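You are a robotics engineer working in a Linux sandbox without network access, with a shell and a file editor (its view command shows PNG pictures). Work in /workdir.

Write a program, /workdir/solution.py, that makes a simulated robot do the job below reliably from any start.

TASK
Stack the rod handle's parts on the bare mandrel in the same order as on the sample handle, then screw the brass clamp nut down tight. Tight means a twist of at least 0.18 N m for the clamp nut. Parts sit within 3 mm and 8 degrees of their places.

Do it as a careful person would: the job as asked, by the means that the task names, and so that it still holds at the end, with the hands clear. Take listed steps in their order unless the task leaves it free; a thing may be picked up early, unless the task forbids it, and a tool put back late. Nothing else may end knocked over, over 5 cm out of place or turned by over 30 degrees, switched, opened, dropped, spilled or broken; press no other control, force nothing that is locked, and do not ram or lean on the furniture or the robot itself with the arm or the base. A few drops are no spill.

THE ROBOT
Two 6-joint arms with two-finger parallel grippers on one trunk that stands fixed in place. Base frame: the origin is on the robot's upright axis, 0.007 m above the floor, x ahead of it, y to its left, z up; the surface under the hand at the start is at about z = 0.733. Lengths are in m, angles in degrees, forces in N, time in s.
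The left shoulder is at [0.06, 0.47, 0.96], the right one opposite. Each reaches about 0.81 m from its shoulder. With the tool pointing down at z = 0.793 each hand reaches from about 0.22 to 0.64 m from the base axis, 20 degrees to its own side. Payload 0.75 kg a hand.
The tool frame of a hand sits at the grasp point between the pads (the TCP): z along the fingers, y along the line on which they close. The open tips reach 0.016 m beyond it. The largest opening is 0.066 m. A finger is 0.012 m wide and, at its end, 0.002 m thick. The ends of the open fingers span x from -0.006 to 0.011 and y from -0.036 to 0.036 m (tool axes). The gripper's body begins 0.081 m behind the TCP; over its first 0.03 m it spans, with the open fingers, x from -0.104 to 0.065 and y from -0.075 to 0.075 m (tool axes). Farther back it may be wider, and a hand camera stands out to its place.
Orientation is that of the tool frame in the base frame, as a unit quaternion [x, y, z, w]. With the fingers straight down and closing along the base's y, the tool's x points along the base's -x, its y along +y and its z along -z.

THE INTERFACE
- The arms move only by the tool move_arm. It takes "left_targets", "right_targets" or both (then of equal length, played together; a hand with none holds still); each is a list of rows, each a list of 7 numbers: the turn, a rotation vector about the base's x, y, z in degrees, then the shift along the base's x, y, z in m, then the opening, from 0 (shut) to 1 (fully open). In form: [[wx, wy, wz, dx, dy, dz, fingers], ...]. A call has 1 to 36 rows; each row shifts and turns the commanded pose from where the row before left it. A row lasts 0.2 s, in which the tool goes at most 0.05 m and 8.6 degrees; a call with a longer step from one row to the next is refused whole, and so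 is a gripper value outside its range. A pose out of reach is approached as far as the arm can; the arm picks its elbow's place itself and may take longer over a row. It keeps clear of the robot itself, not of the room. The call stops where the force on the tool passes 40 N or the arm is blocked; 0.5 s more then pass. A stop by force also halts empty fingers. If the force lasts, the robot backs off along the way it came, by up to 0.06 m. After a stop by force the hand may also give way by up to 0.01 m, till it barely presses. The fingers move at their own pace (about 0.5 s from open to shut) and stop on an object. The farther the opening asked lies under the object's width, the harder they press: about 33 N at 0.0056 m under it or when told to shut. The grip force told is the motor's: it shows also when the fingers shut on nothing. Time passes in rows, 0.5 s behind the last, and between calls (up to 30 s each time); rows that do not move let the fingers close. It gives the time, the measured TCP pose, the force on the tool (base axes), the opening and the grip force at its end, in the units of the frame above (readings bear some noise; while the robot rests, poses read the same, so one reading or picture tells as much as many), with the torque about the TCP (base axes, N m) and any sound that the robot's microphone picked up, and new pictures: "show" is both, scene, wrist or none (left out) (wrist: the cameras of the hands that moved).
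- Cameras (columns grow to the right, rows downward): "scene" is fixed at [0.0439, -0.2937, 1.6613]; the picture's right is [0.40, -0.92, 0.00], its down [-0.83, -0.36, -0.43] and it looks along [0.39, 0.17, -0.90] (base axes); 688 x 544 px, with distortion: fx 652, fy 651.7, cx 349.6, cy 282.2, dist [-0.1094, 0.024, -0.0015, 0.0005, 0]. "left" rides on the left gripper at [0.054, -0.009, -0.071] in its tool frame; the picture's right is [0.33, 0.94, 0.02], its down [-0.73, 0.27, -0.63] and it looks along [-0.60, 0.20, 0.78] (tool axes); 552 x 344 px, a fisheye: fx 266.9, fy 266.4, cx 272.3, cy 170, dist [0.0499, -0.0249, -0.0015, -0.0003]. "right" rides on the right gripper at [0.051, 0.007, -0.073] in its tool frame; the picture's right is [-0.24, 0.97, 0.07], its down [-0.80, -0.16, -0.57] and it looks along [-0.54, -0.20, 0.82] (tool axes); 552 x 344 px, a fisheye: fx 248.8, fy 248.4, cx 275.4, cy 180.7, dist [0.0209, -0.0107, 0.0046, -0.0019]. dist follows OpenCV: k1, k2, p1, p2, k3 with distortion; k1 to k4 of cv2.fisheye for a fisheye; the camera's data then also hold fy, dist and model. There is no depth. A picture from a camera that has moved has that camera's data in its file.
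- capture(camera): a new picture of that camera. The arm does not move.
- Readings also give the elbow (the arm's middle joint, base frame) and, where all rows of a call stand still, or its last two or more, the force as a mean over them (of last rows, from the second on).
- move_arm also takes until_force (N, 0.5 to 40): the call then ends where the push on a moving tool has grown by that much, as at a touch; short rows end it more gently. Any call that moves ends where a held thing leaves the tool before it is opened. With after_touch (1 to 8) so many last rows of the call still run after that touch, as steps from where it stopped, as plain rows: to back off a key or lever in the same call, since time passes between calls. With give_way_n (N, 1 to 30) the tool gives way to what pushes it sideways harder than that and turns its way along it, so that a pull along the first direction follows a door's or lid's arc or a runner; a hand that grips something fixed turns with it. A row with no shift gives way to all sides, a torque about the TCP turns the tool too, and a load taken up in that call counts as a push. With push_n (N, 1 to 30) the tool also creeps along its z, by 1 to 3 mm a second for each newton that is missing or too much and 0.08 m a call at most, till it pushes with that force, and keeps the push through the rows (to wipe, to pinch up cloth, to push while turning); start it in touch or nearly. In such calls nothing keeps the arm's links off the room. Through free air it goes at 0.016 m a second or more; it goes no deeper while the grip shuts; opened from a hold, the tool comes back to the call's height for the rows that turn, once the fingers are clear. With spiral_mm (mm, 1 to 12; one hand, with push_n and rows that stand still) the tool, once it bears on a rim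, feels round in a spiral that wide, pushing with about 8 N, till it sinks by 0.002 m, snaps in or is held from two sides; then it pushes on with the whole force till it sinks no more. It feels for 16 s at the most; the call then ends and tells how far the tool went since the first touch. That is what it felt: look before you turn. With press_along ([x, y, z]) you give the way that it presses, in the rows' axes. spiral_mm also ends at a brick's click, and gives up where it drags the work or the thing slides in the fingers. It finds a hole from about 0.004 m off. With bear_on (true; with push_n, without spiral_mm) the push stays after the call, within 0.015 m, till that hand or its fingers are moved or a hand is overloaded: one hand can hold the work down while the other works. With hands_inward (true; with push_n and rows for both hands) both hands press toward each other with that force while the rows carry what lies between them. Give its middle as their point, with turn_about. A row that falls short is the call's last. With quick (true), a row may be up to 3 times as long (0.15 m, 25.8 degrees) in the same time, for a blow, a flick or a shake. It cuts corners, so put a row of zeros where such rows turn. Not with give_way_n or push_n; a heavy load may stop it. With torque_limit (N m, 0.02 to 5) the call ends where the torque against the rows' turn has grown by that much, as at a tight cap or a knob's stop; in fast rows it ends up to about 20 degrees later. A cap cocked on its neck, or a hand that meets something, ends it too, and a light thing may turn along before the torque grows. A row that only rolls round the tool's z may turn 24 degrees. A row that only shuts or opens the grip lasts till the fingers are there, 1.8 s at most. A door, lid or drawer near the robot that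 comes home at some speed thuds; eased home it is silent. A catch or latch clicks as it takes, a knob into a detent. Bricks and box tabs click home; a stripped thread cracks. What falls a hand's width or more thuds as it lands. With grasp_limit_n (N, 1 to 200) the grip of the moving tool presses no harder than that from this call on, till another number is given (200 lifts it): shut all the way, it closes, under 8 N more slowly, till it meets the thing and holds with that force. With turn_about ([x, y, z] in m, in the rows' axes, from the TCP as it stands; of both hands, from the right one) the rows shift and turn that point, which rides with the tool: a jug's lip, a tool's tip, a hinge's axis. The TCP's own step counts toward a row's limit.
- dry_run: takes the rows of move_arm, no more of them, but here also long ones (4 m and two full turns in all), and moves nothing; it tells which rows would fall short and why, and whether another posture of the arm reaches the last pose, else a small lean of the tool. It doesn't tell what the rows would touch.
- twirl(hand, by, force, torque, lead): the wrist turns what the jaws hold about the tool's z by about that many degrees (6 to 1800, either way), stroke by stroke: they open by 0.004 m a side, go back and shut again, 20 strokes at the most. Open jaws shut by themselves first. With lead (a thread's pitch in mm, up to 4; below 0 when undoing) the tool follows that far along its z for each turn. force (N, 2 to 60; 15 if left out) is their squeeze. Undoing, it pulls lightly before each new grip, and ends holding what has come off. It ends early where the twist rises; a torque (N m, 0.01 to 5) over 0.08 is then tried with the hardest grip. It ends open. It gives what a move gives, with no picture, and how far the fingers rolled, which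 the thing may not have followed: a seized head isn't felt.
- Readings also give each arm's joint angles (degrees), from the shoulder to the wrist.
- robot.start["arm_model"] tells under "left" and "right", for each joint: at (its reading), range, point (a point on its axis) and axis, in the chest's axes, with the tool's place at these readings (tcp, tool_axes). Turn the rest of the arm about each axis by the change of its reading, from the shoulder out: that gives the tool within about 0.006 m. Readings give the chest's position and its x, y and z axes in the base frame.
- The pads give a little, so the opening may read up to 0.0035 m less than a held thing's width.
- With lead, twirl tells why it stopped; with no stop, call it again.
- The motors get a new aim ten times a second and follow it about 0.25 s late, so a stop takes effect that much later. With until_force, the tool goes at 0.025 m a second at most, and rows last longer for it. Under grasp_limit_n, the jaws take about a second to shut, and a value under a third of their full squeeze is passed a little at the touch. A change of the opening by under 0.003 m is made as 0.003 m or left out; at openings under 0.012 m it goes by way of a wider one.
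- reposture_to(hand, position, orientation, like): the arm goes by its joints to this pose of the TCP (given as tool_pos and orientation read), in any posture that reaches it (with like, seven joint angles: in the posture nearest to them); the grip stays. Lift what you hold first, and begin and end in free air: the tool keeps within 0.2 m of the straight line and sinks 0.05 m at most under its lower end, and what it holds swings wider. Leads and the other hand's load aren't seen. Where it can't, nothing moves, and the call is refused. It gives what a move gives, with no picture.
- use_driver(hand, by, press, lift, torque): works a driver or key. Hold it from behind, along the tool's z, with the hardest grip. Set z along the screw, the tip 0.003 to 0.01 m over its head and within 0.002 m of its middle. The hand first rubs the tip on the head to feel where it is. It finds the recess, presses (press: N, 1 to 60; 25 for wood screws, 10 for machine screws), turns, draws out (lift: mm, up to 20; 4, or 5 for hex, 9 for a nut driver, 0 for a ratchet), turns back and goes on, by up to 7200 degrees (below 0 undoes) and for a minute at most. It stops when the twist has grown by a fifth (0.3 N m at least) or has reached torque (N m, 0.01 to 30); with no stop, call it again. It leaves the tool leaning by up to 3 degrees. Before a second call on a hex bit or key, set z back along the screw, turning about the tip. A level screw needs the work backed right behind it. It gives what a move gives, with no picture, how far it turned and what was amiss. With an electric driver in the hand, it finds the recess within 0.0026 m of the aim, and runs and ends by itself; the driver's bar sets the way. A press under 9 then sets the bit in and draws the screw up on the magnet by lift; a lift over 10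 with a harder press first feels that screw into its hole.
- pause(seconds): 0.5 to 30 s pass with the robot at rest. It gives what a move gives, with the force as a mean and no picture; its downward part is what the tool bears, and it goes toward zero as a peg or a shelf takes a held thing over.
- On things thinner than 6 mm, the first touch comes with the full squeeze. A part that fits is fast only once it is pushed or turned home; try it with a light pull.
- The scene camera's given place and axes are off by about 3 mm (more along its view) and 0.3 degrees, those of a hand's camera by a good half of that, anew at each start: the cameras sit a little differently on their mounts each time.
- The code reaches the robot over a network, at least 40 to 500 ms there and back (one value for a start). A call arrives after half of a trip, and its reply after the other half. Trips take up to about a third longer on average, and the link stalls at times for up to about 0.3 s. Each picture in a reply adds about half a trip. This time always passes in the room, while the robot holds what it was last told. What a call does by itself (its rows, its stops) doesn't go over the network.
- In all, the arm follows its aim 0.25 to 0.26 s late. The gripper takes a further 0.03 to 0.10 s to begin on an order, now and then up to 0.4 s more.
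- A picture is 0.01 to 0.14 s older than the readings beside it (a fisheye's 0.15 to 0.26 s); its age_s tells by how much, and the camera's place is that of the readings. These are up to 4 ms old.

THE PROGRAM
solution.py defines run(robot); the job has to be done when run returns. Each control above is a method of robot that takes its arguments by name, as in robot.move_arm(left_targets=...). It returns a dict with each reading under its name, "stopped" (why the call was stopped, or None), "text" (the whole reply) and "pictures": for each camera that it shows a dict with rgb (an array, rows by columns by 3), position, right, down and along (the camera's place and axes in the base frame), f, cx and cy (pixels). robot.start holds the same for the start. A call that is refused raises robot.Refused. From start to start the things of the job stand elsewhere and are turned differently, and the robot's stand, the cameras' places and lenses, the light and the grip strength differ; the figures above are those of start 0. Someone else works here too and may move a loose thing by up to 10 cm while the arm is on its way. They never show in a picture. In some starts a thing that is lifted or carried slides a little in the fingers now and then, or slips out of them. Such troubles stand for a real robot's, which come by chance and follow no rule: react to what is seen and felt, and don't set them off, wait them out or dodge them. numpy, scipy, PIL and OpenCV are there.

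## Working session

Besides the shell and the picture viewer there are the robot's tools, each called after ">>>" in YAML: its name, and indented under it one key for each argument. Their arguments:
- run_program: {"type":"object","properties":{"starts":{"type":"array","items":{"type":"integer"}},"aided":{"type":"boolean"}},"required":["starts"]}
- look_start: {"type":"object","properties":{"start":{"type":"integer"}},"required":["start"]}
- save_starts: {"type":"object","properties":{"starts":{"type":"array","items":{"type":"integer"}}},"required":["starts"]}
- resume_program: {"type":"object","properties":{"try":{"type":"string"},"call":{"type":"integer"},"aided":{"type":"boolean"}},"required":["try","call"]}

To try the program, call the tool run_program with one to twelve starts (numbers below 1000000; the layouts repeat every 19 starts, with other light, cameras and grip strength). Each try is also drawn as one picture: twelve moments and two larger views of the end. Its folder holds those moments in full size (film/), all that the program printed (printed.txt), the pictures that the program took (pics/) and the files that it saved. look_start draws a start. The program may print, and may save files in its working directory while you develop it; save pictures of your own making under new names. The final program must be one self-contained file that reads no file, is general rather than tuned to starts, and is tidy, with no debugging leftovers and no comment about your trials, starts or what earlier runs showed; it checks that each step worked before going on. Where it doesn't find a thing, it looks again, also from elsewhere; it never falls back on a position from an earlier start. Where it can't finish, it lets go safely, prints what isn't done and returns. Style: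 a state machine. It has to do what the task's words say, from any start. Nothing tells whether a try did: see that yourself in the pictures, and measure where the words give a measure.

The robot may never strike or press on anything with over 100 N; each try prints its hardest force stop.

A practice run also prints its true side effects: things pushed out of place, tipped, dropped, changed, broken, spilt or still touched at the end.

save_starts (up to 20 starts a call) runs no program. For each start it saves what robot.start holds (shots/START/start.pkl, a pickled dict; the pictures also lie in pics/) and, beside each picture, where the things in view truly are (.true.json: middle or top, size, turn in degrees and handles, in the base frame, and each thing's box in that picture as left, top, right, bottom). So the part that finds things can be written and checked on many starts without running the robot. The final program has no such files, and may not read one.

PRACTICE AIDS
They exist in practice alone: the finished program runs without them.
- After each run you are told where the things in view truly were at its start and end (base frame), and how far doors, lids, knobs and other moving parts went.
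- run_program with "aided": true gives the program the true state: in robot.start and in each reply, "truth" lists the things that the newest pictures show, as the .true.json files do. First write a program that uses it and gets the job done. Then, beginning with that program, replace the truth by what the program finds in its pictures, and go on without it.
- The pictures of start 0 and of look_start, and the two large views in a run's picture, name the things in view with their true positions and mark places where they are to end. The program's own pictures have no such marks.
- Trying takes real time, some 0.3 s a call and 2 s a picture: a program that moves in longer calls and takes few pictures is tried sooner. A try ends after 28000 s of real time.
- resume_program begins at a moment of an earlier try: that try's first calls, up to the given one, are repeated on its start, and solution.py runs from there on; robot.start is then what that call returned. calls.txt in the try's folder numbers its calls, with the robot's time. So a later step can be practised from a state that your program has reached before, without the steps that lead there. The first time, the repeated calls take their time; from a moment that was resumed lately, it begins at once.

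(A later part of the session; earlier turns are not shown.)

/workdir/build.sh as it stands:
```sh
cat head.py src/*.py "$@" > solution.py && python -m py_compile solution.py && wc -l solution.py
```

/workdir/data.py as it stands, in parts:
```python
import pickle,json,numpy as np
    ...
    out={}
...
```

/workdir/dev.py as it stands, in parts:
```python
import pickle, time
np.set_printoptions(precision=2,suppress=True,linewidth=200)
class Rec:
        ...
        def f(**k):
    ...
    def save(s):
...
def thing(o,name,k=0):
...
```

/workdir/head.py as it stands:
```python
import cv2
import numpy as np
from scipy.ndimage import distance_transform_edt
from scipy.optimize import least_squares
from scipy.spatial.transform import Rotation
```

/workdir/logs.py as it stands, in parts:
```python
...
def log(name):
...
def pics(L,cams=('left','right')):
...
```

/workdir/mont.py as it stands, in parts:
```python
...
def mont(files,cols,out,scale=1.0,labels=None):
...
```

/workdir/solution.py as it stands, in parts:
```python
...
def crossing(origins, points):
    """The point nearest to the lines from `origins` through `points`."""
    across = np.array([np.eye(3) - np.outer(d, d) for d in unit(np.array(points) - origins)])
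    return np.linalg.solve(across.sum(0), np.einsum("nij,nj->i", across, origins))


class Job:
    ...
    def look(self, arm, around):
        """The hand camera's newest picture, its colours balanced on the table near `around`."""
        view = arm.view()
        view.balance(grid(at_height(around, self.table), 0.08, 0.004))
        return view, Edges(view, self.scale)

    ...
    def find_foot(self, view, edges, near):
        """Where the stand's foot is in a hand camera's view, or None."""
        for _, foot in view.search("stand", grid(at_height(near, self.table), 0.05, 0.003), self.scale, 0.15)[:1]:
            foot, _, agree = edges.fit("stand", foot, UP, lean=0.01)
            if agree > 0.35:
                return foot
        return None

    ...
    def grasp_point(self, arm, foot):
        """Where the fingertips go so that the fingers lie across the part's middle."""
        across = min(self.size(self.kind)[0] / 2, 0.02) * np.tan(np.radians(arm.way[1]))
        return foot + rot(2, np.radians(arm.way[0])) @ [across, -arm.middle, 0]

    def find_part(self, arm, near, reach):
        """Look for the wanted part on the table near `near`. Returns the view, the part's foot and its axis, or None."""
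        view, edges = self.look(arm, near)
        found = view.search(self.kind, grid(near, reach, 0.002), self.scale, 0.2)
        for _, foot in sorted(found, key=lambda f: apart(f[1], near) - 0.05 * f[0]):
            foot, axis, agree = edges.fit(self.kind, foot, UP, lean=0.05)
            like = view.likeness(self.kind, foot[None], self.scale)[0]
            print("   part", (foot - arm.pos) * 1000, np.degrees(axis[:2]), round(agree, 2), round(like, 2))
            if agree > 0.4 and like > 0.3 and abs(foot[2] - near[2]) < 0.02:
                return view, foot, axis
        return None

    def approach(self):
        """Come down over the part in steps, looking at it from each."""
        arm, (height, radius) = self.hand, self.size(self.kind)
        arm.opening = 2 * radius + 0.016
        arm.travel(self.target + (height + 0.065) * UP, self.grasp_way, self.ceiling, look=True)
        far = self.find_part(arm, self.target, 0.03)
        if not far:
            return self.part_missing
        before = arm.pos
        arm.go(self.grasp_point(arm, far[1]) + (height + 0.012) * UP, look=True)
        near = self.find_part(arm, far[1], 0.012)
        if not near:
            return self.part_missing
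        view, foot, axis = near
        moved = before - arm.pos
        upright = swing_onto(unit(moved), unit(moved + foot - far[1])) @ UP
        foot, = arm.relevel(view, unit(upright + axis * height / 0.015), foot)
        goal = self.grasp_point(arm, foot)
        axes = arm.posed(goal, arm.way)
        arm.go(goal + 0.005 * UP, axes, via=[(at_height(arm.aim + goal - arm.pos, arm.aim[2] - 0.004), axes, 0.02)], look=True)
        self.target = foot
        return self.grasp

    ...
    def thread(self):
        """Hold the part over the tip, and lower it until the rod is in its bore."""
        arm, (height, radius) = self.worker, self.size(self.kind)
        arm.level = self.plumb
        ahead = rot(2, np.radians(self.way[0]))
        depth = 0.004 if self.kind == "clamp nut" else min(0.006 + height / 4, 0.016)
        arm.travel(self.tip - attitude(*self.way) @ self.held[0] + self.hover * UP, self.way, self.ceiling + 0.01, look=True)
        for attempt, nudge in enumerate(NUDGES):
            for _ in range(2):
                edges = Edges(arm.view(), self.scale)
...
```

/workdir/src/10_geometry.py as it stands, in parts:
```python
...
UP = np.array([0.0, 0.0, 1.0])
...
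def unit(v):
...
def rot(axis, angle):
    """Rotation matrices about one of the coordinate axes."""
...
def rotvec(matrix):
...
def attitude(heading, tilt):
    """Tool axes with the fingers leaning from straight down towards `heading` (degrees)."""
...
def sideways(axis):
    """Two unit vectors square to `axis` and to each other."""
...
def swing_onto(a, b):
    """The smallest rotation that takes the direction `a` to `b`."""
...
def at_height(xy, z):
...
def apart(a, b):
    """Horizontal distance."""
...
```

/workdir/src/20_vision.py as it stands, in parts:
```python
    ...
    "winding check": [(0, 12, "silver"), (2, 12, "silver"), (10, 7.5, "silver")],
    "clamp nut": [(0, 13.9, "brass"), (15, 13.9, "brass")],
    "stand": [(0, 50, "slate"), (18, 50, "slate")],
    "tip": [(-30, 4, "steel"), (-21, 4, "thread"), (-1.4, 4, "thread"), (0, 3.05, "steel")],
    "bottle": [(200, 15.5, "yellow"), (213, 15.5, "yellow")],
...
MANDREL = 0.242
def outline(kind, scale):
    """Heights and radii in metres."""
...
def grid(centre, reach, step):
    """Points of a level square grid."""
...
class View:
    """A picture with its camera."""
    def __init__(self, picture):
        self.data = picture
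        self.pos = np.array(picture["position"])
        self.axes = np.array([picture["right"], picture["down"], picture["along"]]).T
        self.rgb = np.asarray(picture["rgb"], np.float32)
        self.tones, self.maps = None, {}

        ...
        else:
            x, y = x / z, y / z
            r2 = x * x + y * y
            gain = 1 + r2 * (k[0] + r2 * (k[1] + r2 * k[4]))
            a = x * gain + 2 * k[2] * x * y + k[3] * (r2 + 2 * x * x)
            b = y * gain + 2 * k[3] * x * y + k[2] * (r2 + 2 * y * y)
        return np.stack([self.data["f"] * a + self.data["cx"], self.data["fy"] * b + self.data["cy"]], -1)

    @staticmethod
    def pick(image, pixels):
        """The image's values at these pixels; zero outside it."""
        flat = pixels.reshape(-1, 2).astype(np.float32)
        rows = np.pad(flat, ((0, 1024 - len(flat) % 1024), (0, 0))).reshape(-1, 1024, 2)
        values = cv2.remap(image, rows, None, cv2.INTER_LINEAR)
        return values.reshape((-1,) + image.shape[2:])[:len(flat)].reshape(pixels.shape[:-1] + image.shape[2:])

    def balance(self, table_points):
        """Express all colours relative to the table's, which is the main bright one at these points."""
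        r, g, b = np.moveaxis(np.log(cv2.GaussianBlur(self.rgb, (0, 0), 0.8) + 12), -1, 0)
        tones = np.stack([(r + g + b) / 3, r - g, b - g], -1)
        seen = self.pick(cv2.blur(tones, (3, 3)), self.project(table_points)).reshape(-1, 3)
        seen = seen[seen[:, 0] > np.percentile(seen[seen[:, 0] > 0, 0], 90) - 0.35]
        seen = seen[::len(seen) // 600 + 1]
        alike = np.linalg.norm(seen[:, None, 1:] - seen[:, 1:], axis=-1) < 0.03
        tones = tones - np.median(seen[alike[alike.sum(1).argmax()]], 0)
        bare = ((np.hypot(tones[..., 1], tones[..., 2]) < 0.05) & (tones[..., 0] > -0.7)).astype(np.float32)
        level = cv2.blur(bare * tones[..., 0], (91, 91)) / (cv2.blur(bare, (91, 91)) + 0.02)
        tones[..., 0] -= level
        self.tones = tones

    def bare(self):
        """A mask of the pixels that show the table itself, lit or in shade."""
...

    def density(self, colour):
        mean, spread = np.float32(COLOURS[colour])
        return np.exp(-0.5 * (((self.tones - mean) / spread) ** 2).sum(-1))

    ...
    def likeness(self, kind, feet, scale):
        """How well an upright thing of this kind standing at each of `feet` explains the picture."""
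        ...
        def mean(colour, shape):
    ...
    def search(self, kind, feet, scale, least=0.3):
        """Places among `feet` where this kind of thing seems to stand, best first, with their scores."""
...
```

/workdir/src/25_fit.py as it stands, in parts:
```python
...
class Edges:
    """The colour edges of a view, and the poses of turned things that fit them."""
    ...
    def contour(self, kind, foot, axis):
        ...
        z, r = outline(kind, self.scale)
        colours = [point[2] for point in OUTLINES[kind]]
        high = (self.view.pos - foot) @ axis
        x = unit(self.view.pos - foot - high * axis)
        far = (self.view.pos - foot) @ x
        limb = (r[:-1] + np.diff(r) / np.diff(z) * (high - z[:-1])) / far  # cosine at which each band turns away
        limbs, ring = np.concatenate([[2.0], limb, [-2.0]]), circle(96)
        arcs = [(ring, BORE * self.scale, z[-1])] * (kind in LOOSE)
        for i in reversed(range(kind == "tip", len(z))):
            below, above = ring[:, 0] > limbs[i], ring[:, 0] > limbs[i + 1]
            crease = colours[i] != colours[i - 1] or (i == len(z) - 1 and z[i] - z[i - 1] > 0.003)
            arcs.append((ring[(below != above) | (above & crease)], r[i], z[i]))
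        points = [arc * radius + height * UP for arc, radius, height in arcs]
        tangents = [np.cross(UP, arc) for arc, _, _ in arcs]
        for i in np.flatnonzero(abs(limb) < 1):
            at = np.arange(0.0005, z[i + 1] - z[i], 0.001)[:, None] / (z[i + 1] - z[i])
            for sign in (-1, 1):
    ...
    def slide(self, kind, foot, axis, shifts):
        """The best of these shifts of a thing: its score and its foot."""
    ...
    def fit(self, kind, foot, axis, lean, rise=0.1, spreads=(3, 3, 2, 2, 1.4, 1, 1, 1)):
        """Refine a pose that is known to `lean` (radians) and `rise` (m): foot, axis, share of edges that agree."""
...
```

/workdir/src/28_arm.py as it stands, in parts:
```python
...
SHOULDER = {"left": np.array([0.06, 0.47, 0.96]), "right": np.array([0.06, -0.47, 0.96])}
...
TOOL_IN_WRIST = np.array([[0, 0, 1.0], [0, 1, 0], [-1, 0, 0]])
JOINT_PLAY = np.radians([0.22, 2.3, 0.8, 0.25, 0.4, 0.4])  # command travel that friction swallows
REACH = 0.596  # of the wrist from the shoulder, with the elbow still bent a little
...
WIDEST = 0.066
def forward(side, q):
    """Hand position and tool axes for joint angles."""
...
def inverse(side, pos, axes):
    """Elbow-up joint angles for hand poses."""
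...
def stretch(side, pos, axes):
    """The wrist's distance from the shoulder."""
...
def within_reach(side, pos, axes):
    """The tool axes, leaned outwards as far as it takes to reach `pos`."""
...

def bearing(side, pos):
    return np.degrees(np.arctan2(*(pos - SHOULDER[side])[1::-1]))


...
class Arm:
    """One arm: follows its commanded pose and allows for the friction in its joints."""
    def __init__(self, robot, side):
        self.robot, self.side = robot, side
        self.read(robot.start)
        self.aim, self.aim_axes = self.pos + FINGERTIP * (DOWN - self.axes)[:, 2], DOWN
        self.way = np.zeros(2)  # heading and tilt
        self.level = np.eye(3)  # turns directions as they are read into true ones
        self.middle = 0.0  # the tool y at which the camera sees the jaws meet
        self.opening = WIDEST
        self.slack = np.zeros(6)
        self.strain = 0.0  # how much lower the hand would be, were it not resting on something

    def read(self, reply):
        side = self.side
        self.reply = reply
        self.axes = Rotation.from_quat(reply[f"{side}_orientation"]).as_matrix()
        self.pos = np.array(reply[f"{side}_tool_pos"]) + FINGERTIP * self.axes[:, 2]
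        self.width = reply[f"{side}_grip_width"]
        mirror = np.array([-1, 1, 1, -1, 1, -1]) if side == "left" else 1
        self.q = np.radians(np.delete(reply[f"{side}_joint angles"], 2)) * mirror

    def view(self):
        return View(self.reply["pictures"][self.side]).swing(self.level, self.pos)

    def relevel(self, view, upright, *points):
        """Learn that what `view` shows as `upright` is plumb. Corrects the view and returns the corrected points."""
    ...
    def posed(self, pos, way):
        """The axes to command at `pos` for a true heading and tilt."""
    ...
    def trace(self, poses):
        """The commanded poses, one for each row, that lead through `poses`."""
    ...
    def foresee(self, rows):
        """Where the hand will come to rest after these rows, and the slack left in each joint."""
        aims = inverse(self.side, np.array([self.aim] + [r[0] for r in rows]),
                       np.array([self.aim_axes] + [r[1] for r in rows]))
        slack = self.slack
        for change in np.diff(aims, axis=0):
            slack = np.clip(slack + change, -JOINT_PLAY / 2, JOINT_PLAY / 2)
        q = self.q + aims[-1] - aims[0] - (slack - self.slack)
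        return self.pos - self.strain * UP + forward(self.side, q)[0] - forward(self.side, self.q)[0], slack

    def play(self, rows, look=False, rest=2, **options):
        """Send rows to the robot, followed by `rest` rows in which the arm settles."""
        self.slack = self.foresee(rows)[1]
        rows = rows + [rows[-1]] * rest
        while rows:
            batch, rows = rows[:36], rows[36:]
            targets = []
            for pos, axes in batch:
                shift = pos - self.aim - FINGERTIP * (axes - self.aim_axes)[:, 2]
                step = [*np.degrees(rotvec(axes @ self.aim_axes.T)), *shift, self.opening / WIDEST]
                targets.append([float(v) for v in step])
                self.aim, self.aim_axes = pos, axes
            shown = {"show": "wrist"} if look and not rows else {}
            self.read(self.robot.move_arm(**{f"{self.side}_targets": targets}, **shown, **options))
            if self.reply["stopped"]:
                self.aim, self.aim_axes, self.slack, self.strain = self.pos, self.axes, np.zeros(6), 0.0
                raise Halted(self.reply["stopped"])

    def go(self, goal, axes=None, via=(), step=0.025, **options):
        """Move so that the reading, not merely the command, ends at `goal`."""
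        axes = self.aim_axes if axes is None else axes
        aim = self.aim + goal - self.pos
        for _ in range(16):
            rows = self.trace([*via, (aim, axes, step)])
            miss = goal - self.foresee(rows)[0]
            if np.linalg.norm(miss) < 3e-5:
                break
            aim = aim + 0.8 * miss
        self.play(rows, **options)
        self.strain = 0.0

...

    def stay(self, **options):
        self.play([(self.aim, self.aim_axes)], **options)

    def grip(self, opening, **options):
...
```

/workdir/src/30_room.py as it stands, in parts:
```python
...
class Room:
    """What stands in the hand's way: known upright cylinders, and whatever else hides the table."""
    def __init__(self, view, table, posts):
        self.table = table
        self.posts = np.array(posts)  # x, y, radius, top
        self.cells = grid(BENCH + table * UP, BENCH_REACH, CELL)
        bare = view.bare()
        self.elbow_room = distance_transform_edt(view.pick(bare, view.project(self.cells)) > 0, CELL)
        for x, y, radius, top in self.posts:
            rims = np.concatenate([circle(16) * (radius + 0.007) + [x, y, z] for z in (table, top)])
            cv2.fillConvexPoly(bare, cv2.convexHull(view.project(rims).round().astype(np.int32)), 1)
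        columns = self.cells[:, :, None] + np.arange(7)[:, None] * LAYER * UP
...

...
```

```bash
cd /workdir && python - <<'E'
s=open('src/28_arm.py').read()
s=s.replace("JOINT_PLAY = np.radians([0.22, 2.3,","JOINT_PLAY = np.radians([0.28, 2.4,")
s=s.replace('''def bearing(side, pos):''','''def swung(side, pos, axes, rise):
    """A pose raised by turning the shoulder alone, which needs no more reach."""
    q = inverse(side, pos, axes)
    q[1] -= rise / apart(pos, SHOULDER[side])
    return forward(side, q)


def bearing(side, pos):''')
s=s.replace('''        self.strain = 0.0  # how much lower the hand would be, were it not resting on something
''','')
s=s.replace("self.pos - self.strain * UP + forward","self.pos + forward")
s=s.replace("self.aim, self.aim_axes, self.slack, self.strain = self.pos, self.axes, np.zeros(6), 0.0","self.aim, self.aim_axes, self.slack = self.pos, self.axes, np.zeros(6)")
s=s.replace('''        self.width = reply[f"{side}_grip_width"]
''','''        self.width = reply[f"{side}_grip_width"]
        self.push = reply.get(f"{side}_mean force", reply[f"{side}_force"])[2]
''')
i=s.index("    def go(self"); j=s.index("    def stay(self")
s=s[:i]+'''    def go(self, goal, axes=None, via=(), **options):
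        """Move so that the reading, not merely the command, ends at `goal` and `axes`."""
        axes = self.aim_axes if axes is None else axes @ self.axes.T @ self.aim_axes
        via = [(self.aim + point - self.pos, axes, 0.025) for point in via]
        aim = self.aim + goal - self.pos
        for _ in range(16):
            rows = self.trace([*via, (aim, axes, 0.02)])
            miss = goal - self.foresee(rows)[0]
            if np.linalg.norm(miss) < 3e-5:
                break
            aim = aim + 0.8 * miss
        self.play(rows, **options)

    def travel(self, goal, way, ceiling, then=(), **options):
        """Rise to `ceiling`, cross over while turning to `way`, and come down on `goal`."""
        start, end = at_height(self.aim, max(ceiling, self.aim[2])), at_height(goal, max(ceiling, goal[2]))
        corners = [np.append(self.aim, self.way), np.append(start, self.way), np.append(end, way), np.append(goal, way)]
        poses = []
        for a, b in zip(corners, corners[1:]):
            count = int(np.ceil(max(np.linalg.norm((b - a)[:3]) / 0.04, np.linalg.norm((b - a)[3:]) / 7)))
            poses += [(p[:3], self.posed(p[:3], p[3:]), 0.045) for p in np.linspace(a, b, count + 1)[1:]]
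        self.way = np.array(way, float)
        self.play(self.trace([*poses, *then] or [(self.aim, self.aim_axes, 1)]), **options)

    def lift(self, height, **options):
        """Rise straight up. The shoulder takes up its play first, or the wrist would sweep the fingers sideways."""
        play = (self.slack[1] + JOINT_PLAY[1] / 2) * apart(self.aim, SHOULDER[self.side])
        pos, axes = swung(self.side, self.aim, self.aim_axes, play)
        steps = [pos + z * UP for z in np.linspace(0, height, 4)]
        self.play(self.trace([(p, within_reach(self.side, p, axes), 0.03) for p in steps]), **options)

    def sink(self, level, step=0.0025, strain=0.007):
        """Feel the way straight down to `level`. Returns whether something stopped the hand on the way."""
        lowest, free, lost = self.pos[2], self.push, 0.0
        while self.pos[2] > level:
            self.play([(self.aim - step * UP, self.aim_axes)], rest=1)
            lost = lost + step if self.pos[2] > lowest - 0.001 else 0.0
            if lost >= strain or self.push > max(free, 3) + 6:
                return True
            if not lost:
                lowest, free = self.pos[2], min(self.push, free + 1)
        return False

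'''+s[j:]
open('src/28_arm.py','w').write(s)

s=open('src/20_vision.py').read()
s=s.replace('''    "tip": [(-30, 4, "steel"), (-21, 4, "thread"), (-1.4, 4, "thread"), (0, 3.05, "steel")],''',
'''    "rod": [(-30, 4, "steel"), (-21, 4, "thread"), (-1.4, 4, "thread"), (0, 3.05, "steel")],
    "tip": [(-13, 4, "thread"), (-1.4, 4, "thread"), (0, 3.05, "steel")],''')
s=s.replace('''    @staticmethod
    def pick(image, pixels):''','''    def sighted(self, point, z):
        """The point at height `z` that the camera sees in the same direction as `point`."""
        return self.pos + (point - self.pos) * (z - self.pos[2]) / (point[2] - self.pos[2])

    @staticmethod
    def pick(image, pixels):''')
open('src/20_vision.py','w').write(s)
s=open('src/25_fit.py').read()
s=s.replace('range(kind == "tip", len(z))','range(int(z[0] < 0), len(z))')
open('src/25_fit.py','w').write(s)
E
cat > src/40_job.py <<'E'


# ---------------------------------------------------------------- the job

PARK = {"left": np.array([0.24, 0.54, 1.06]), "right": np.array([0.24, -0.54, 1.06])}
READY, HOVER = 0.012, 0.05  # heights over the mandrel's tip: to feel down from, and to look from
NUDGES = np.array([(0, 0, 0), (0, 0, 0), (1, 0, 0), (-1, 0, 0), (0, 1, 0), (0, -1, 0), (2, 0, 0), (-2, 0, 0)]) * 0.0012
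ROOM_TO_GRIP = 0.016


def crossing(origins, points):
    """The point nearest to the lines from `origins` through `points`."""
    across = np.array([np.eye(3) - np.outer(d, d) for d in unit(np.array(points) - origins)])
    return np.linalg.solve(across.sum(0), np.einsum("nij,nj->i", across, origins))


class Job:
    """A state machine: each state is a method that returns the next state."""

    def __init__(self, robot):
        self.robot = robot
        self.arms = {side: Arm(robot, side) for side in SHOULDER}
        self.table, self.scale = 0.738, 0.955
        self.order, self.stacked = [], []
        self.tip = None
        self.sole = None  # how far below the fingertips a held part's underside seems to be

    @property
    def ceiling(self):
        return self.table + 0.33

    def size(self, kind):
        z, r = outline(kind, self.scale)
        return z[-1], r.max()

    def park(self, arm):
        if np.linalg.norm(arm.aim - PARK[arm.side]) > 0.03:
            arm.travel(PARK[arm.side], (0, 0), self.ceiling, rest=0)

    def look(self, arm, around):
        """The hand camera's newest picture, its colours balanced on the table near `around`."""
        view = arm.view()
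        view.balance(grid(at_height(around, self.table), 0.08, 0.004))
        return view, Edges(view, self.scale)

    # ------------------------------------------------------------ the mandrel

    def posture(self, arm, tip):
        """The most upright way in which this hand can work on the tip with its elbow well bent."""
        ways = [(bearing(arm.side, tip), tilt) for tilt in range(45)]
        return next((way for way in ways if stretch(arm.side, tip + READY * UP, arm.level.T @ attitude(*way)) < 0.585), ways[-1])

    def hover(self, contact, axes, height=HOVER):
        """Swing the working hand down to `height` over the pose of contact, and take a picture."""
        arm = self.worker
        low = contact + 0.02 * UP
        high, there = (swung(arm.side, p, within_reach(arm.side, p, axes), rise)
                       for p, rise in ((low + 0.008 * UP, height + 0.02), (low, height - 0.02)))
        poses = [(*high, 0.03), (*there, 0.025)]
        if apart(arm.pos, contact) < 0.03:
            arm.play(arm.trace([(*swung(arm.side, arm.aim, arm.aim_axes, 0.06), 0.015), *poses]), look=True)
        else:
            arm.travel(high[0], self.way, self.ceiling, poses, look=True)

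    def find_foot(self, view, edges, near, reach=0.05):
        """Where the stand's foot is in a hand camera's view, or None."""
        for _, foot in view.search("stand", grid(at_height(near, self.table), reach, 0.003), self.scale, 0.15)[:1]:
            foot, _, agree = edges.fit("stand", foot, UP, lean=0.01)
            if agree > 0.35:
                return foot
        return None

    @staticmethod
    def fit_tip(edges, near, reach, kind="tip"):
        """The tip's place, within `reach` of `near` and at its height."""
        _, tip = edges.slide(kind, near, UP, grid(np.zeros(3), reach, 0.0003))
        return edges.fit(kind, tip, UP, lean=1e-4, rise=1e-5, spreads=(1, 1, 0.8))[0]

    def inspect_mandrel(self):
        """Find the tip, the true vertical and the size of things by looking at the mandrel from three places."""
        tip = self.stand + MANDREL * self.scale * UP
        arm = self.worker = min(self.arms.values(), key=lambda a: apart(SHOULDER[a.side], tip))
        arm.opening, self.way = WIDEST, self.posture(arm, tip)
        self.hover(tip, arm.level.T @ attitude(*self.way))
        leans, votes, looks = grid(np.zeros(3), 0.028, 0.0005), 0, []
        for swing in (0, -3, 6):
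            if swing:
                spin = rot(2, np.radians(swing))
                arm.play(arm.trace([(SHOULDER[arm.side] + spin @ (arm.aim - SHOULDER[arm.side]), spin @ arm.aim_axes, 0.025)]), look=True)
            view, edges = self.look(arm, tip)
            foot = self.find_foot(view, edges, tip)
            if foot is None:
                return self.setback("the stand is not where it was")
            score = edges.score("rod", foot + MANDREL * self.scale * UP, UP, leans.reshape(-1, 3))
            votes = votes + cv2.dilate(score.reshape(leans.shape[:2]), np.ones((7, 7)))
            looks.append((arm.pos, edges, foot))
        hands, eyes, feet = np.array([(hand, edges.view.pos, foot) for hand, edges, foot in looks]).swapaxes(0, 1)
        rod = MANDREL * self.scale * UP + leans.reshape(-1, 3)[cv2.blur(votes, (3, 3)).argmax()]
        tips = np.array([self.fit_tip(edges, foot + rod, 0.003, "rod") for _, edges, foot in looks])
        level = swing_onto(unit((tips - feet).mean(0)), UP)
        eyes, tips = (hands + (points - hands) @ level.T for points in (eyes, tips))
        self.tip = crossing(eyes, tips)
        self.scale *= (eyes[:, 2].mean() - self.tip[2]) / (eyes - tips)[:, 2].mean()
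        self.table = self.tip[2] - MANDREL * self.scale
        self.plumb = arm.level = level @ arm.level
        self.way = self.posture(arm, self.tip)
        note("tip", self.tip * 1000, "scale", round(self.scale, 3), "table", round(self.table, 4), np.degrees(rotvec(arm.level)), np.round(self.way), (tips - self.tip).ravel() * 1000)
        return self.rehearse

    def rehearse(self):
        """Go down to the tip with empty fingers, to learn how far the hand strays from its readings on that way."""
        arm, axes = self.worker, self.plumb.T @ attitude(*self.way)
        self.hover(self.tip, axes)
        view, edges = self.look(arm, self.tip)
        foot = self.find_foot(view, edges, self.tip)
        if foot is None:
            self.tip = None
            return self.setback("the stand is not where it was")
        self.tip = self.fit_tip(edges, self.tip, 0.005, "rod")
        self.rod = self.fit_tip(edges, self.tip, 0.0006) - view.sighted(foot, self.table)
        arm.go(self.tip + READY * UP, axes)
        arm.go(self.tip + 0.002 * UP, look=True)
        self.stray = self.fit_tip(Edges(arm.view(), self.scale), self.tip, 0.005, "rod") - self.tip
        self.sole = None
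        note("rehearse", self.tip * 1000, "rod", self.rod * 1000, "stray", self.stray * 1000)
        return self.survey

    # ------------------------------------------------------------ picking a part

    def choose(self):
        """Decide which part comes next, which hand takes it and how."""
        self.kind = self.order[len(self.stacked)]
        opening, options = 2 * self.size(self.kind)[1] + ROOM_TO_GRIP, []
        for foot in self.places(self.kind):
            merit, *rest = self.room.grasp(self.worker.side, foot, opening, [self.way[1]])
            options.append((merit + (1 if merit > 0.008 else 0.003), *rest, self.worker, foot))
            options += [(*self.room.grasp(arm.side, foot, opening, [0, 10, 20, 30]), arm, foot) for arm in self.arms.values()]
        if not options:
            return self.search
        merit, gap, *self.grasp_way, self.hand, self.target = max(options, key=lambda option: option[0])
        note(self.kind, self.hand.side, self.target[:2] * 1000, np.round(self.grasp_way), round(merit % 1, 3), round(gap, 3))
        if merit < -0.5:
            return self.setback(f"the {self.kind} is out of reach")
        return self.approach

    def grasp_point(self, arm, foot):
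        """Where the fingertips go so that the fingers lie across the part's middle."""
        across = min(self.size(self.kind)[0] / 2, 0.02) * np.tan(np.radians(arm.way[1]))
        return foot + rot(2, np.radians(arm.way[0])) @ [across, -arm.middle, 0]

    def find_part(self, arm, near, reach):
        """Look for the wanted part on the table near `near`. Returns the view, the part's foot and its axis, or None."""
        view, edges = self.look(arm, near)
        found = view.search(self.kind, grid(near, reach, 0.002), self.scale, 0.2)
        for _, foot in sorted(found, key=lambda f: apart(f[1], near) - 0.05 * f[0]):
            foot, axis, agree = edges.fit(self.kind, foot, UP, lean=0.05)
            like = view.likeness(self.kind, foot[None], self.scale)[0]
            note("   part", (foot - arm.pos) * 1000, np.degrees(axis[:2]), round(agree, 2), round(like, 2))
            if agree > 0.4 and like > 0.25 and abs(foot[2] - near[2]) < 0.03:
                return view, foot, axis
        return None

    def approach(self):
        """Come down over the part in steps, looking at it from each."""
        arm, (height, radius) = self.hand, self.size(self.kind)
        arm.opening = 2 * radius + ROOM_TO_GRIP
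        arm.travel(self.target + (height + 0.07) * UP, self.grasp_way, self.ceiling, look=True)
        far = self.find_part(arm, self.target, 0.03)
        if not far:
            return self.part_missing
        before = arm.pos
        arm.go(self.grasp_point(arm, far[1]) + (height + 0.02) * UP, look=True)
        near = self.find_part(arm, far[1], 0.012)
        if not near:
            return self.part_missing
        view, foot, axis = near
        moved = before - arm.pos
        upright = swing_onto(unit(moved), unit(moved + foot - far[1])) @ UP
        self.target, = arm.relevel(view, unit(upright + axis * height / 0.01), foot)
        goal = self.grasp_point(arm, self.target) + 0.012 * UP
        arm.go(goal, arm.posed(goal, arm.way), via=[at_height(goal, arm.pos[2] - 0.008)])
        return self.grasp

    def grasp(self):
        """Set the open fingertips on the table on both sides of the part, and close them."""
        arm, radius = self.hand, self.size(self.kind)[1]
        for _ in range(3):
            arm.sink(self.target[2] - 0.012)
            arm.stay(look=True)
            seen = self.find_part(arm, self.target, 0.012)
            if not seen or abs(seen[1][2] - arm.pos[2]) > 0.012:
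                return self.part_missing
            self.target = seen[0].sighted(seen[1], arm.pos[2] - 0.006 * np.sin(np.radians(arm.way[1])))
            goal = self.grasp_point(arm, self.target)
            note("   touch", (goal - arm.pos) @ rot(2, np.radians(arm.way[0])) * 1000, round(arm.push, 1))
            if apart(goal, arm.pos) < 0.004:
                break
            arm.lift(0.015, rest=0)
            arm.go(goal + 0.006 * UP)
        arm.grip(0.0, look=True)
        axes = arm.level @ arm.axes
        self.held = (seen[1] - arm.pos) @ axes * [1, 0, 1] + [0, arm.middle, 0], UP @ axes
        if not self.find_held(arm):
            arm.grip(2 * radius + ROOM_TO_GRIP)
            return self.setback(f"the {self.kind} was not caught")
        view, foot = arm.view(), arm.pos + axes @ self.held[0]
        self.seat = (view.sighted(foot, arm.pos[2]) - arm.pos) @ axes  # its foot, taken as level with the fingertips
        arm.middle = self.seat[1]
        arm.lift(0.075, rest=0)
        return self.thread if arm is self.worker and arm.way[1] == self.way[1] else self.put_down

    def find_held(self, arm):
        """Measure anew how the part sits between the fingers. Returns whether it is there."""
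        if abs(arm.width + 0.002 - 2 * self.size(self.kind)[1]) > 0.005:
            return False
        axes, edges = arm.level @ arm.axes, Edges(arm.view(), self.scale)
        foot, axis = arm.pos + axes @ self.held[0], axes @ self.held[1]
        _, foot = edges.slide(self.kind, foot, axis, grid(np.zeros(3), 0.004, 0.0005))
        foot, axis, agree = edges.fit(self.kind, foot, axis, lean=0.05)
        self.held = (foot - arm.pos) @ axes, axis @ axes
        note("   held", self.held[0] * 1000, np.degrees(axis[:2]), round(agree, 2), arm.width)
        return agree > 0.3

    def put_down(self):
        """Stand the held part on a free spot where the working hand can take it the way it needs to."""
        arm, (height, radius) = self.hand, self.size(self.kind)
        spot, way = self.room.free_spot(arm.side, self.worker.side, 2 * radius + ROOM_TO_GRIP, arm.way[1], self.way[1])
        note("   put down", spot[:2] * 1000, np.round(way))
        arm.travel(spot + 0.05 * UP, way, self.ceiling)
        arm.go(spot + 0.02 * UP)
        arm.sink(spot[2] - 0.02)
        arm.grip(2 * radius + ROOM_TO_GRIP)
        arm.lift(height + 0.02, rest=0)
        return self.survey

    # ------------------------------------------------------------ threading a part on

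    def carrying_pose(self):
        """The reading at which the held part stands plumb on the tip."""
        arm, axes = self.worker, attitude(*self.way)
        axes = swing_onto(axes @ self.held[1], UP) @ axes
        eye = (arm.view().pos - arm.pos) @ arm.level @ arm.axes if "pictures" in arm.reply and arm.reply["pictures"] else self.eye
        self.eye = eye
        sight = axes @ (self.seat - eye)
        return self.tip + self.stray - axes @ self.seat + sight * self.drop / sight[2], self.plumb.T @ axes

    def thread(self):
        """Hold the part over the tip, and lower it until the rod is in its bore."""
        arm, (height, radius) = self.worker, self.size(self.kind)
        arm.level, self.drop = self.plumb, self.sole or 0.0
        ahead = rot(2, np.radians(self.way[0]))
        depth = 0.004 if self.kind == "clamp nut" else min(0.006 + height / 4, 0.014)
        nudges = ([[0, 0.005, 0]] if self.sole is None else []) + list(NUDGES)
        for nudge in nudges:
            self.hover(*self.carrying_pose())
            before = self.held[0]
            if not self.find_held(arm):
                return self.part_lost
            slid = self.held[0] - before
            if np.linalg.norm(np.cross(slid, unit(before - self.eye))) > 0.0007:
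                self.seat = self.seat + slid
                note("   SLID", slid * 1000)
            if (attitude(*self.way) @ self.held[1])[2] < np.cos(np.radians(9)):
                break
            view, edges = self.look(arm, self.tip)
            foot = self.find_foot(view, edges, self.tip)
            expected = self.tip if foot is None else view.sighted(foot, self.table) + self.rod
            tip = self.fit_tip(edges, expected, 0.0015)
            note("   tip", (tip - self.tip) @ ahead * 1000, (tip - expected) @ ahead * 1000, foot is None, "hover", round((arm.pos[2] - tip[2]) * 1000))
            self.tip = tip
            contact, axes = self.carrying_pose()
            contact = contact + ahead @ nudge
            arm.go(contact + READY * UP, within_reach(arm.side, contact + READY * UP, axes))
            trail = [(arm.pos - contact) @ ahead * 1000]
            while self.sole is not None and arm.pos[2] > contact[2] + 0.004 and len(trail) < 7:
                arm.go(at_height(contact + 0.2 * (arm.pos - contact), arm.pos[2] - 0.003), rest=1)
                trail.append((arm.pos - contact) @ ahead * 1000)
            stopped = arm.sink(contact[2] - (0.014 if self.sole is None else depth))
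            sunk = contact[2] - arm.pos[2]
            note("   trail", *np.round(trail, 1))
            note("  ", "STOPPED" if stopped else "IN", (arm.pos - contact) @ ahead * 1000, "drop", round(self.drop * 1000, 1), loud=True)
            if self.sole is None:
                self.sole = self.drop = -sunk
            elif not stopped or sunk > 0.004:
                return self.release
            else:
                self.drop -= sunk - np.clip(sunk, 0, 0.0005)
        return self.put_down

    def release(self):
        """Let go of the part, so that it slides down the rod."""
        arm, radius = self.worker, self.size(self.kind)[1]
        arm.stay(look=True)
        before = self.held
        self.find_held(arm)
        if self.kind == "clamp nut":
            return self.screw
        arm.grip(2 * radius + 0.012)
        self.hover(*self.carrying_pose())
        self.stacked.append(self.kind)
        return self.survey
E
cat >> src/30_room.py <<'E'

    def free_spot(self, giver, taker, opening, giver_tilt, taker_tilt):
        """A roomy place on the table that suits both hands, and the giving hand's way there."""
        spots, room = self.cells[::5, ::5].reshape(-1, 3), self.elbow_room[::5, ::5].ravel()
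        options = []
        for spot, free in zip(spots[room > 0.025], room[room > 0.025]):
            if max(apart(spot, SHOULDER[giver]), apart(spot, SHOULDER[taker])) < 0.7:
                merit, _, *way = self.grasp(giver, spot, opening, [giver_tilt])
                merit = min(merit, self.grasp(taker, spot, opening, [taker_tilt])[0], 0.02)
                options.append((merit + 0.5 * min(free, 0.05) - 0.01 * apart(spot, SHOULDER[taker]), spot, way))
        return max(options, key=lambda option: option[0])[1:]
E
cat t.py | head -40
```

```text
from data import *; from lib import *; import time; from mont import mont
ims=[]
for n in range(19):
    s,p,T=load(n); v=View(p); z0=T[0]['foot_top_z'][0]; T=layout(n)
    v.balance(grid(np.array([0.37,-0.05,0.74]),(0.15,0.25),0.01))
    if n in (0,2,3,7,9,11,14,16,18):
        im=p['rgb'][...,::-1].copy(); b=v.bare()>0; im[b]=im[b]*[0.6,1,0.6]
        for z in (0.835,): 
            for u in v.project(np.array([[SHELF_FRONT,y,z] for y in np.arange(-0.4,0.4,0.02)])): cv2.circle(im,tuple(u.astype(int)),1,(0,0,255),-1)
        ims.append(im)
    v.bare=lambda: np.ones(p['rgb'].shape[:2],np.uint8)
    posts=[]
    for t in T:
        x,y=t['centre'][:2]; h=t['size'][2]+z0
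        if t['name']=='mandrel stand': posts+=[(x,y,0.049,z0+0.021),(x,y,0.015,h)]; M=np.array([x,y,h])
        elif t['name']=='sample rod handle': posts+=[(x,y,0.045,z0+0.02),(x,y,0.015,h)]
        elif t['name'] in NAMES+['water bottle']: posts+=[(x,y,t['size'][0]/2,h)]
    room=Room(v,z0,posts); room.clutter[:]=1
    side=min(SHOULDER,key=lambda h:apart(SHOULDER[h],M))
    tilt=next(t for t in range(0,40) if np.linalg.norm(M+0.04*UP-(HAND+FINGERTIP)*attitude(bearing(side,M),t)[:,2]-SHOULDER[side])<REACH-0.008)
    o=[]
    for t in T:
        if t['name'] not in NAMES: continue
        f=at_height(t['centre'],z0); g=room.grasp(side,f,t['size'][0]+0.016,[tilt])
        if g[0]>0.012: o.append(f'{g[1]*1000:.0f}')
        else:
            b=max((room.grasp(h,f,t['size'][0]+0.016,[0,10,20,30,40,-10,-20])+(h,) for h in SHOULDER))
            o.append(f"[{t['name'][:5]} {f[0]:.2f} {f[1]:.2f}: {g[1]*1000 if g[0]>-1 else -99:.0f}>{b[1]*1000:.0f}{b[4][0]}{b[3]}]")
    print(n,side[0],tilt,' '.join(o))
mont(ims,3,'v/a.png',0.68)
```

```bash
cd /workdir && python - <<'E'
s=open('src/28_arm.py').read()
s=s.replace('''        self.way = np.zeros(2)  # heading and tilt
''','''        self.eye = (robot.start["pictures"][side]["position"] - self.pos) @ self.axes
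        self.way = np.zeros(2)  # heading and tilt
''')
open('src/28_arm.py','w').write(s)
s=open('src/40_job.py').read()
i=s.index("        eye = (arm.view().pos"); j=s.index("        sight = axes")
s=s[:i]+s[j:]
s=s.replace("(self.seat - eye)","(self.seat - arm.eye)").replace("before - self.eye","before - arm.eye")
open('src/40_job.py','w').write(s)
E
cat > t.py <<'E'
from logs import *; from lib import *; from mont import mont
ims=[]
for n in ('014_start2','014_start8','014_start10','016_start0'):
    L=log(n); p=pics(L,('scene',))[0][2]; v=View(p)
    v.balance(grid(np.array([0.37,-0.05,0.74]),(0.15,0.25),0.01))
    im=p['rgb'][...,::-1].copy(); b=v.bare()>0; im[b]=im[b]*[0.6,1,0.6]; ims.append(im)
mont(ims,2,'v/a.png',0.8)
E
python t.py
```

```text
(no output)
```

View /workdir/v/a.png

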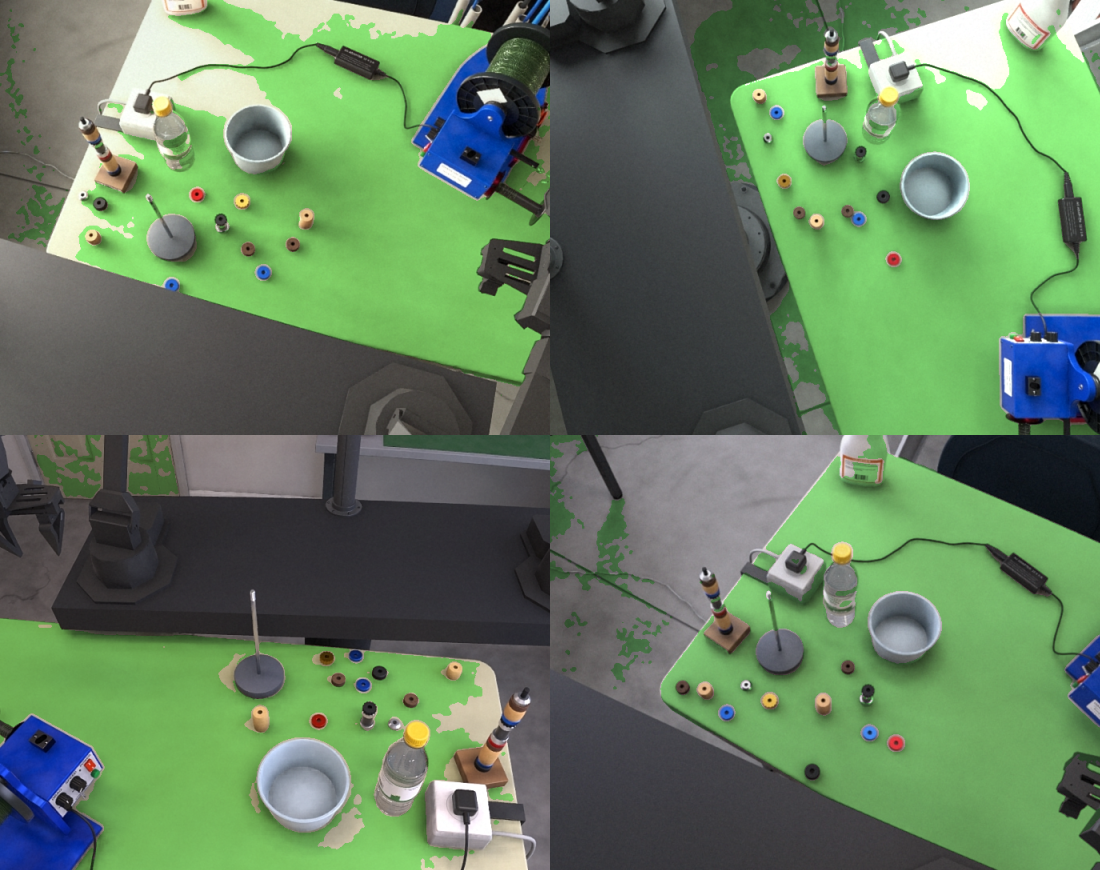

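```bash
cd /workdir && python - <<'E'
s=open('src/20_vision.py').read()
i=s.index("        bare = ((np.hypot(tones"); j=s.index("    def density")
s=s[:i]+'''        slope = np.hypot(*np.gradient(cv2.GaussianBlur(tones, (0, 0), 0.8), axis=(0, 1))).max(-1)
        plain = (slope < 0.022) & (np.hypot(tones[..., 1], tones[..., 2]) < 0.11) & (tones[..., 0] > -0.7)
        count, regions = cv2.connectedComponents(cv2.erode(plain.astype(np.uint8), None), connectivity=4)
        size = np.bincount(regions.ravel())
        light, red, blue = (np.bincount(regions.ravel(), tones[..., i].ravel()) / size for i in range(3))
        bare = ((np.arange(count) > 0) & (size > 400) & (light > -0.3) & (np.hypot(red, blue) < 0.055))[regions].astype(np.float32)
        for width in (301, 91):
            tones -= cv2.blur(bare[..., None] * tones, (width, width)) / (cv2.blur(bare, (width, width)) + 0.02)[..., None]
        self.tones, self.bare = tones, cv2.dilate(bare.astype(np.uint8), None, iterations=2)

'''+s[j:]
s=s.replace("self.tones, self.maps = None, {}","self.tones, self.bare, self.maps = None, None, {}")
s=s.replace('"""Express all colours relative to the table\'s, which is the main bright one at these points."""','"""Find the bare table, whose colour is the main bright one at these points, and relate all colours to it."""')
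open('src/20_vision.py','w').write(s)
s=open('src/30_room.py').read()
s=s.replace("bare = view.bare()","bare = view.bare.copy()")
open('src/30_room.py','w').write(s)
E
sed -i 's/v.bare()/v.bare/; s/0.8)$/0.6)/' t.py; python t.py
cat > exp.py <<'E'
TRUE=[('butt ring','butt ring',0),('blue ring','trim ring',0),('long cork','long cork grip',0),('burl ring','burl ring',0),('red ring','trim ring',1),('reel seat','rod reel seat',0),('blue ring','trim ring',2),('short cork','short cork grip',0),('burl ring','burl ring',1),('winding check','winding check',0),('clamp nut','clamp nut',0)]
class Aided(Job):
    fails=0
    def survey(j):
        for a in j.arms.values(): j.park(a)
        o=j.robot.capture(camera='scene'); T=o['truth']; T=T['things'] if isinstance(T,dict) else T
        t=thing(o,'mandrel stand'); z0=t['foot_top_z'][0]; v=View(o['pictures']['scene']); v.balance(grid(np.array([0.37,-0.05,0.74]),(0.15,0.25),0.01))
        j.stand=at_height(t['centre'],j.table); j.order=[k for k,_,_ in TRUE]
        if j.tip is None: note('true scale',round(t['size'][2]/0.242,3),z0,loud=True); return j.inspect_mandrel
        j.seen=[]; posts=[]
        for k,n,i in TRUE:
            try: x=thing(o,n,i)
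            except IndexError: continue
            if apart(x['centre'],j.stand)>0.02: j.seen.append((k,at_height(x['centre'],j.table))); posts.append((*x['centre'][:2],x['size'][0]/2,x['size'][2]+z0))
        for x in T:
            if x['name'] in('mandrel stand','sample rod handle'): posts+=[(*x['centre'][:2],0.049,z0+0.021),(*x['centre'][:2],0.015,z0+0.24)]
            if x['name']=='water bottle': posts+=[(*x['centre'][:2],0.033,z0+0.215)]
        j.room=Room(v,j.table,posts)
        return j.choose
    def places(j,kind): return [f for k,f in j.seen if k==kind]
    def setback(j,why):
        note('SETBACK',why,loud=True); j.fails+=1
        return j.survey if j.fails<4 else None
    def part_missing(j): j.hand.lift(0.07); return j.setback('missing '+j.kind)
    def part_lost(j): return j.setback('lost')
    def search(j): return j.setback('search')
    def screw(j):
        note('nut at',len(j.robot.log)-1,loud=True)
def run(robot):
    global R
    R=Rec(robot); j=Aided(R); state=j.survey
    try:
        while state: state=state()
    finally: R.save(); pickle.dump({k:v for k,v in vars(j).items() if k not in('robot','arms','room','worker','hand')}|{'arm':{k:v for k,v in vars(j.worker).items() if k not in('robot','reply')}},open('job.pkl','wb'))
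E
cat >> dev.py <<'E'
def note(*a,loud=False):
    s=f"{len(R.log)-1} "+' '.join(map(str,a))
    with open('notes.txt','a') as f: f.write(s+'\n')
    if loud: print(s)
E
sed -i 's/precision=2/precision=1/' dev.py; sh build.sh dev.py exp.py
```

```text
993 solution.py
```

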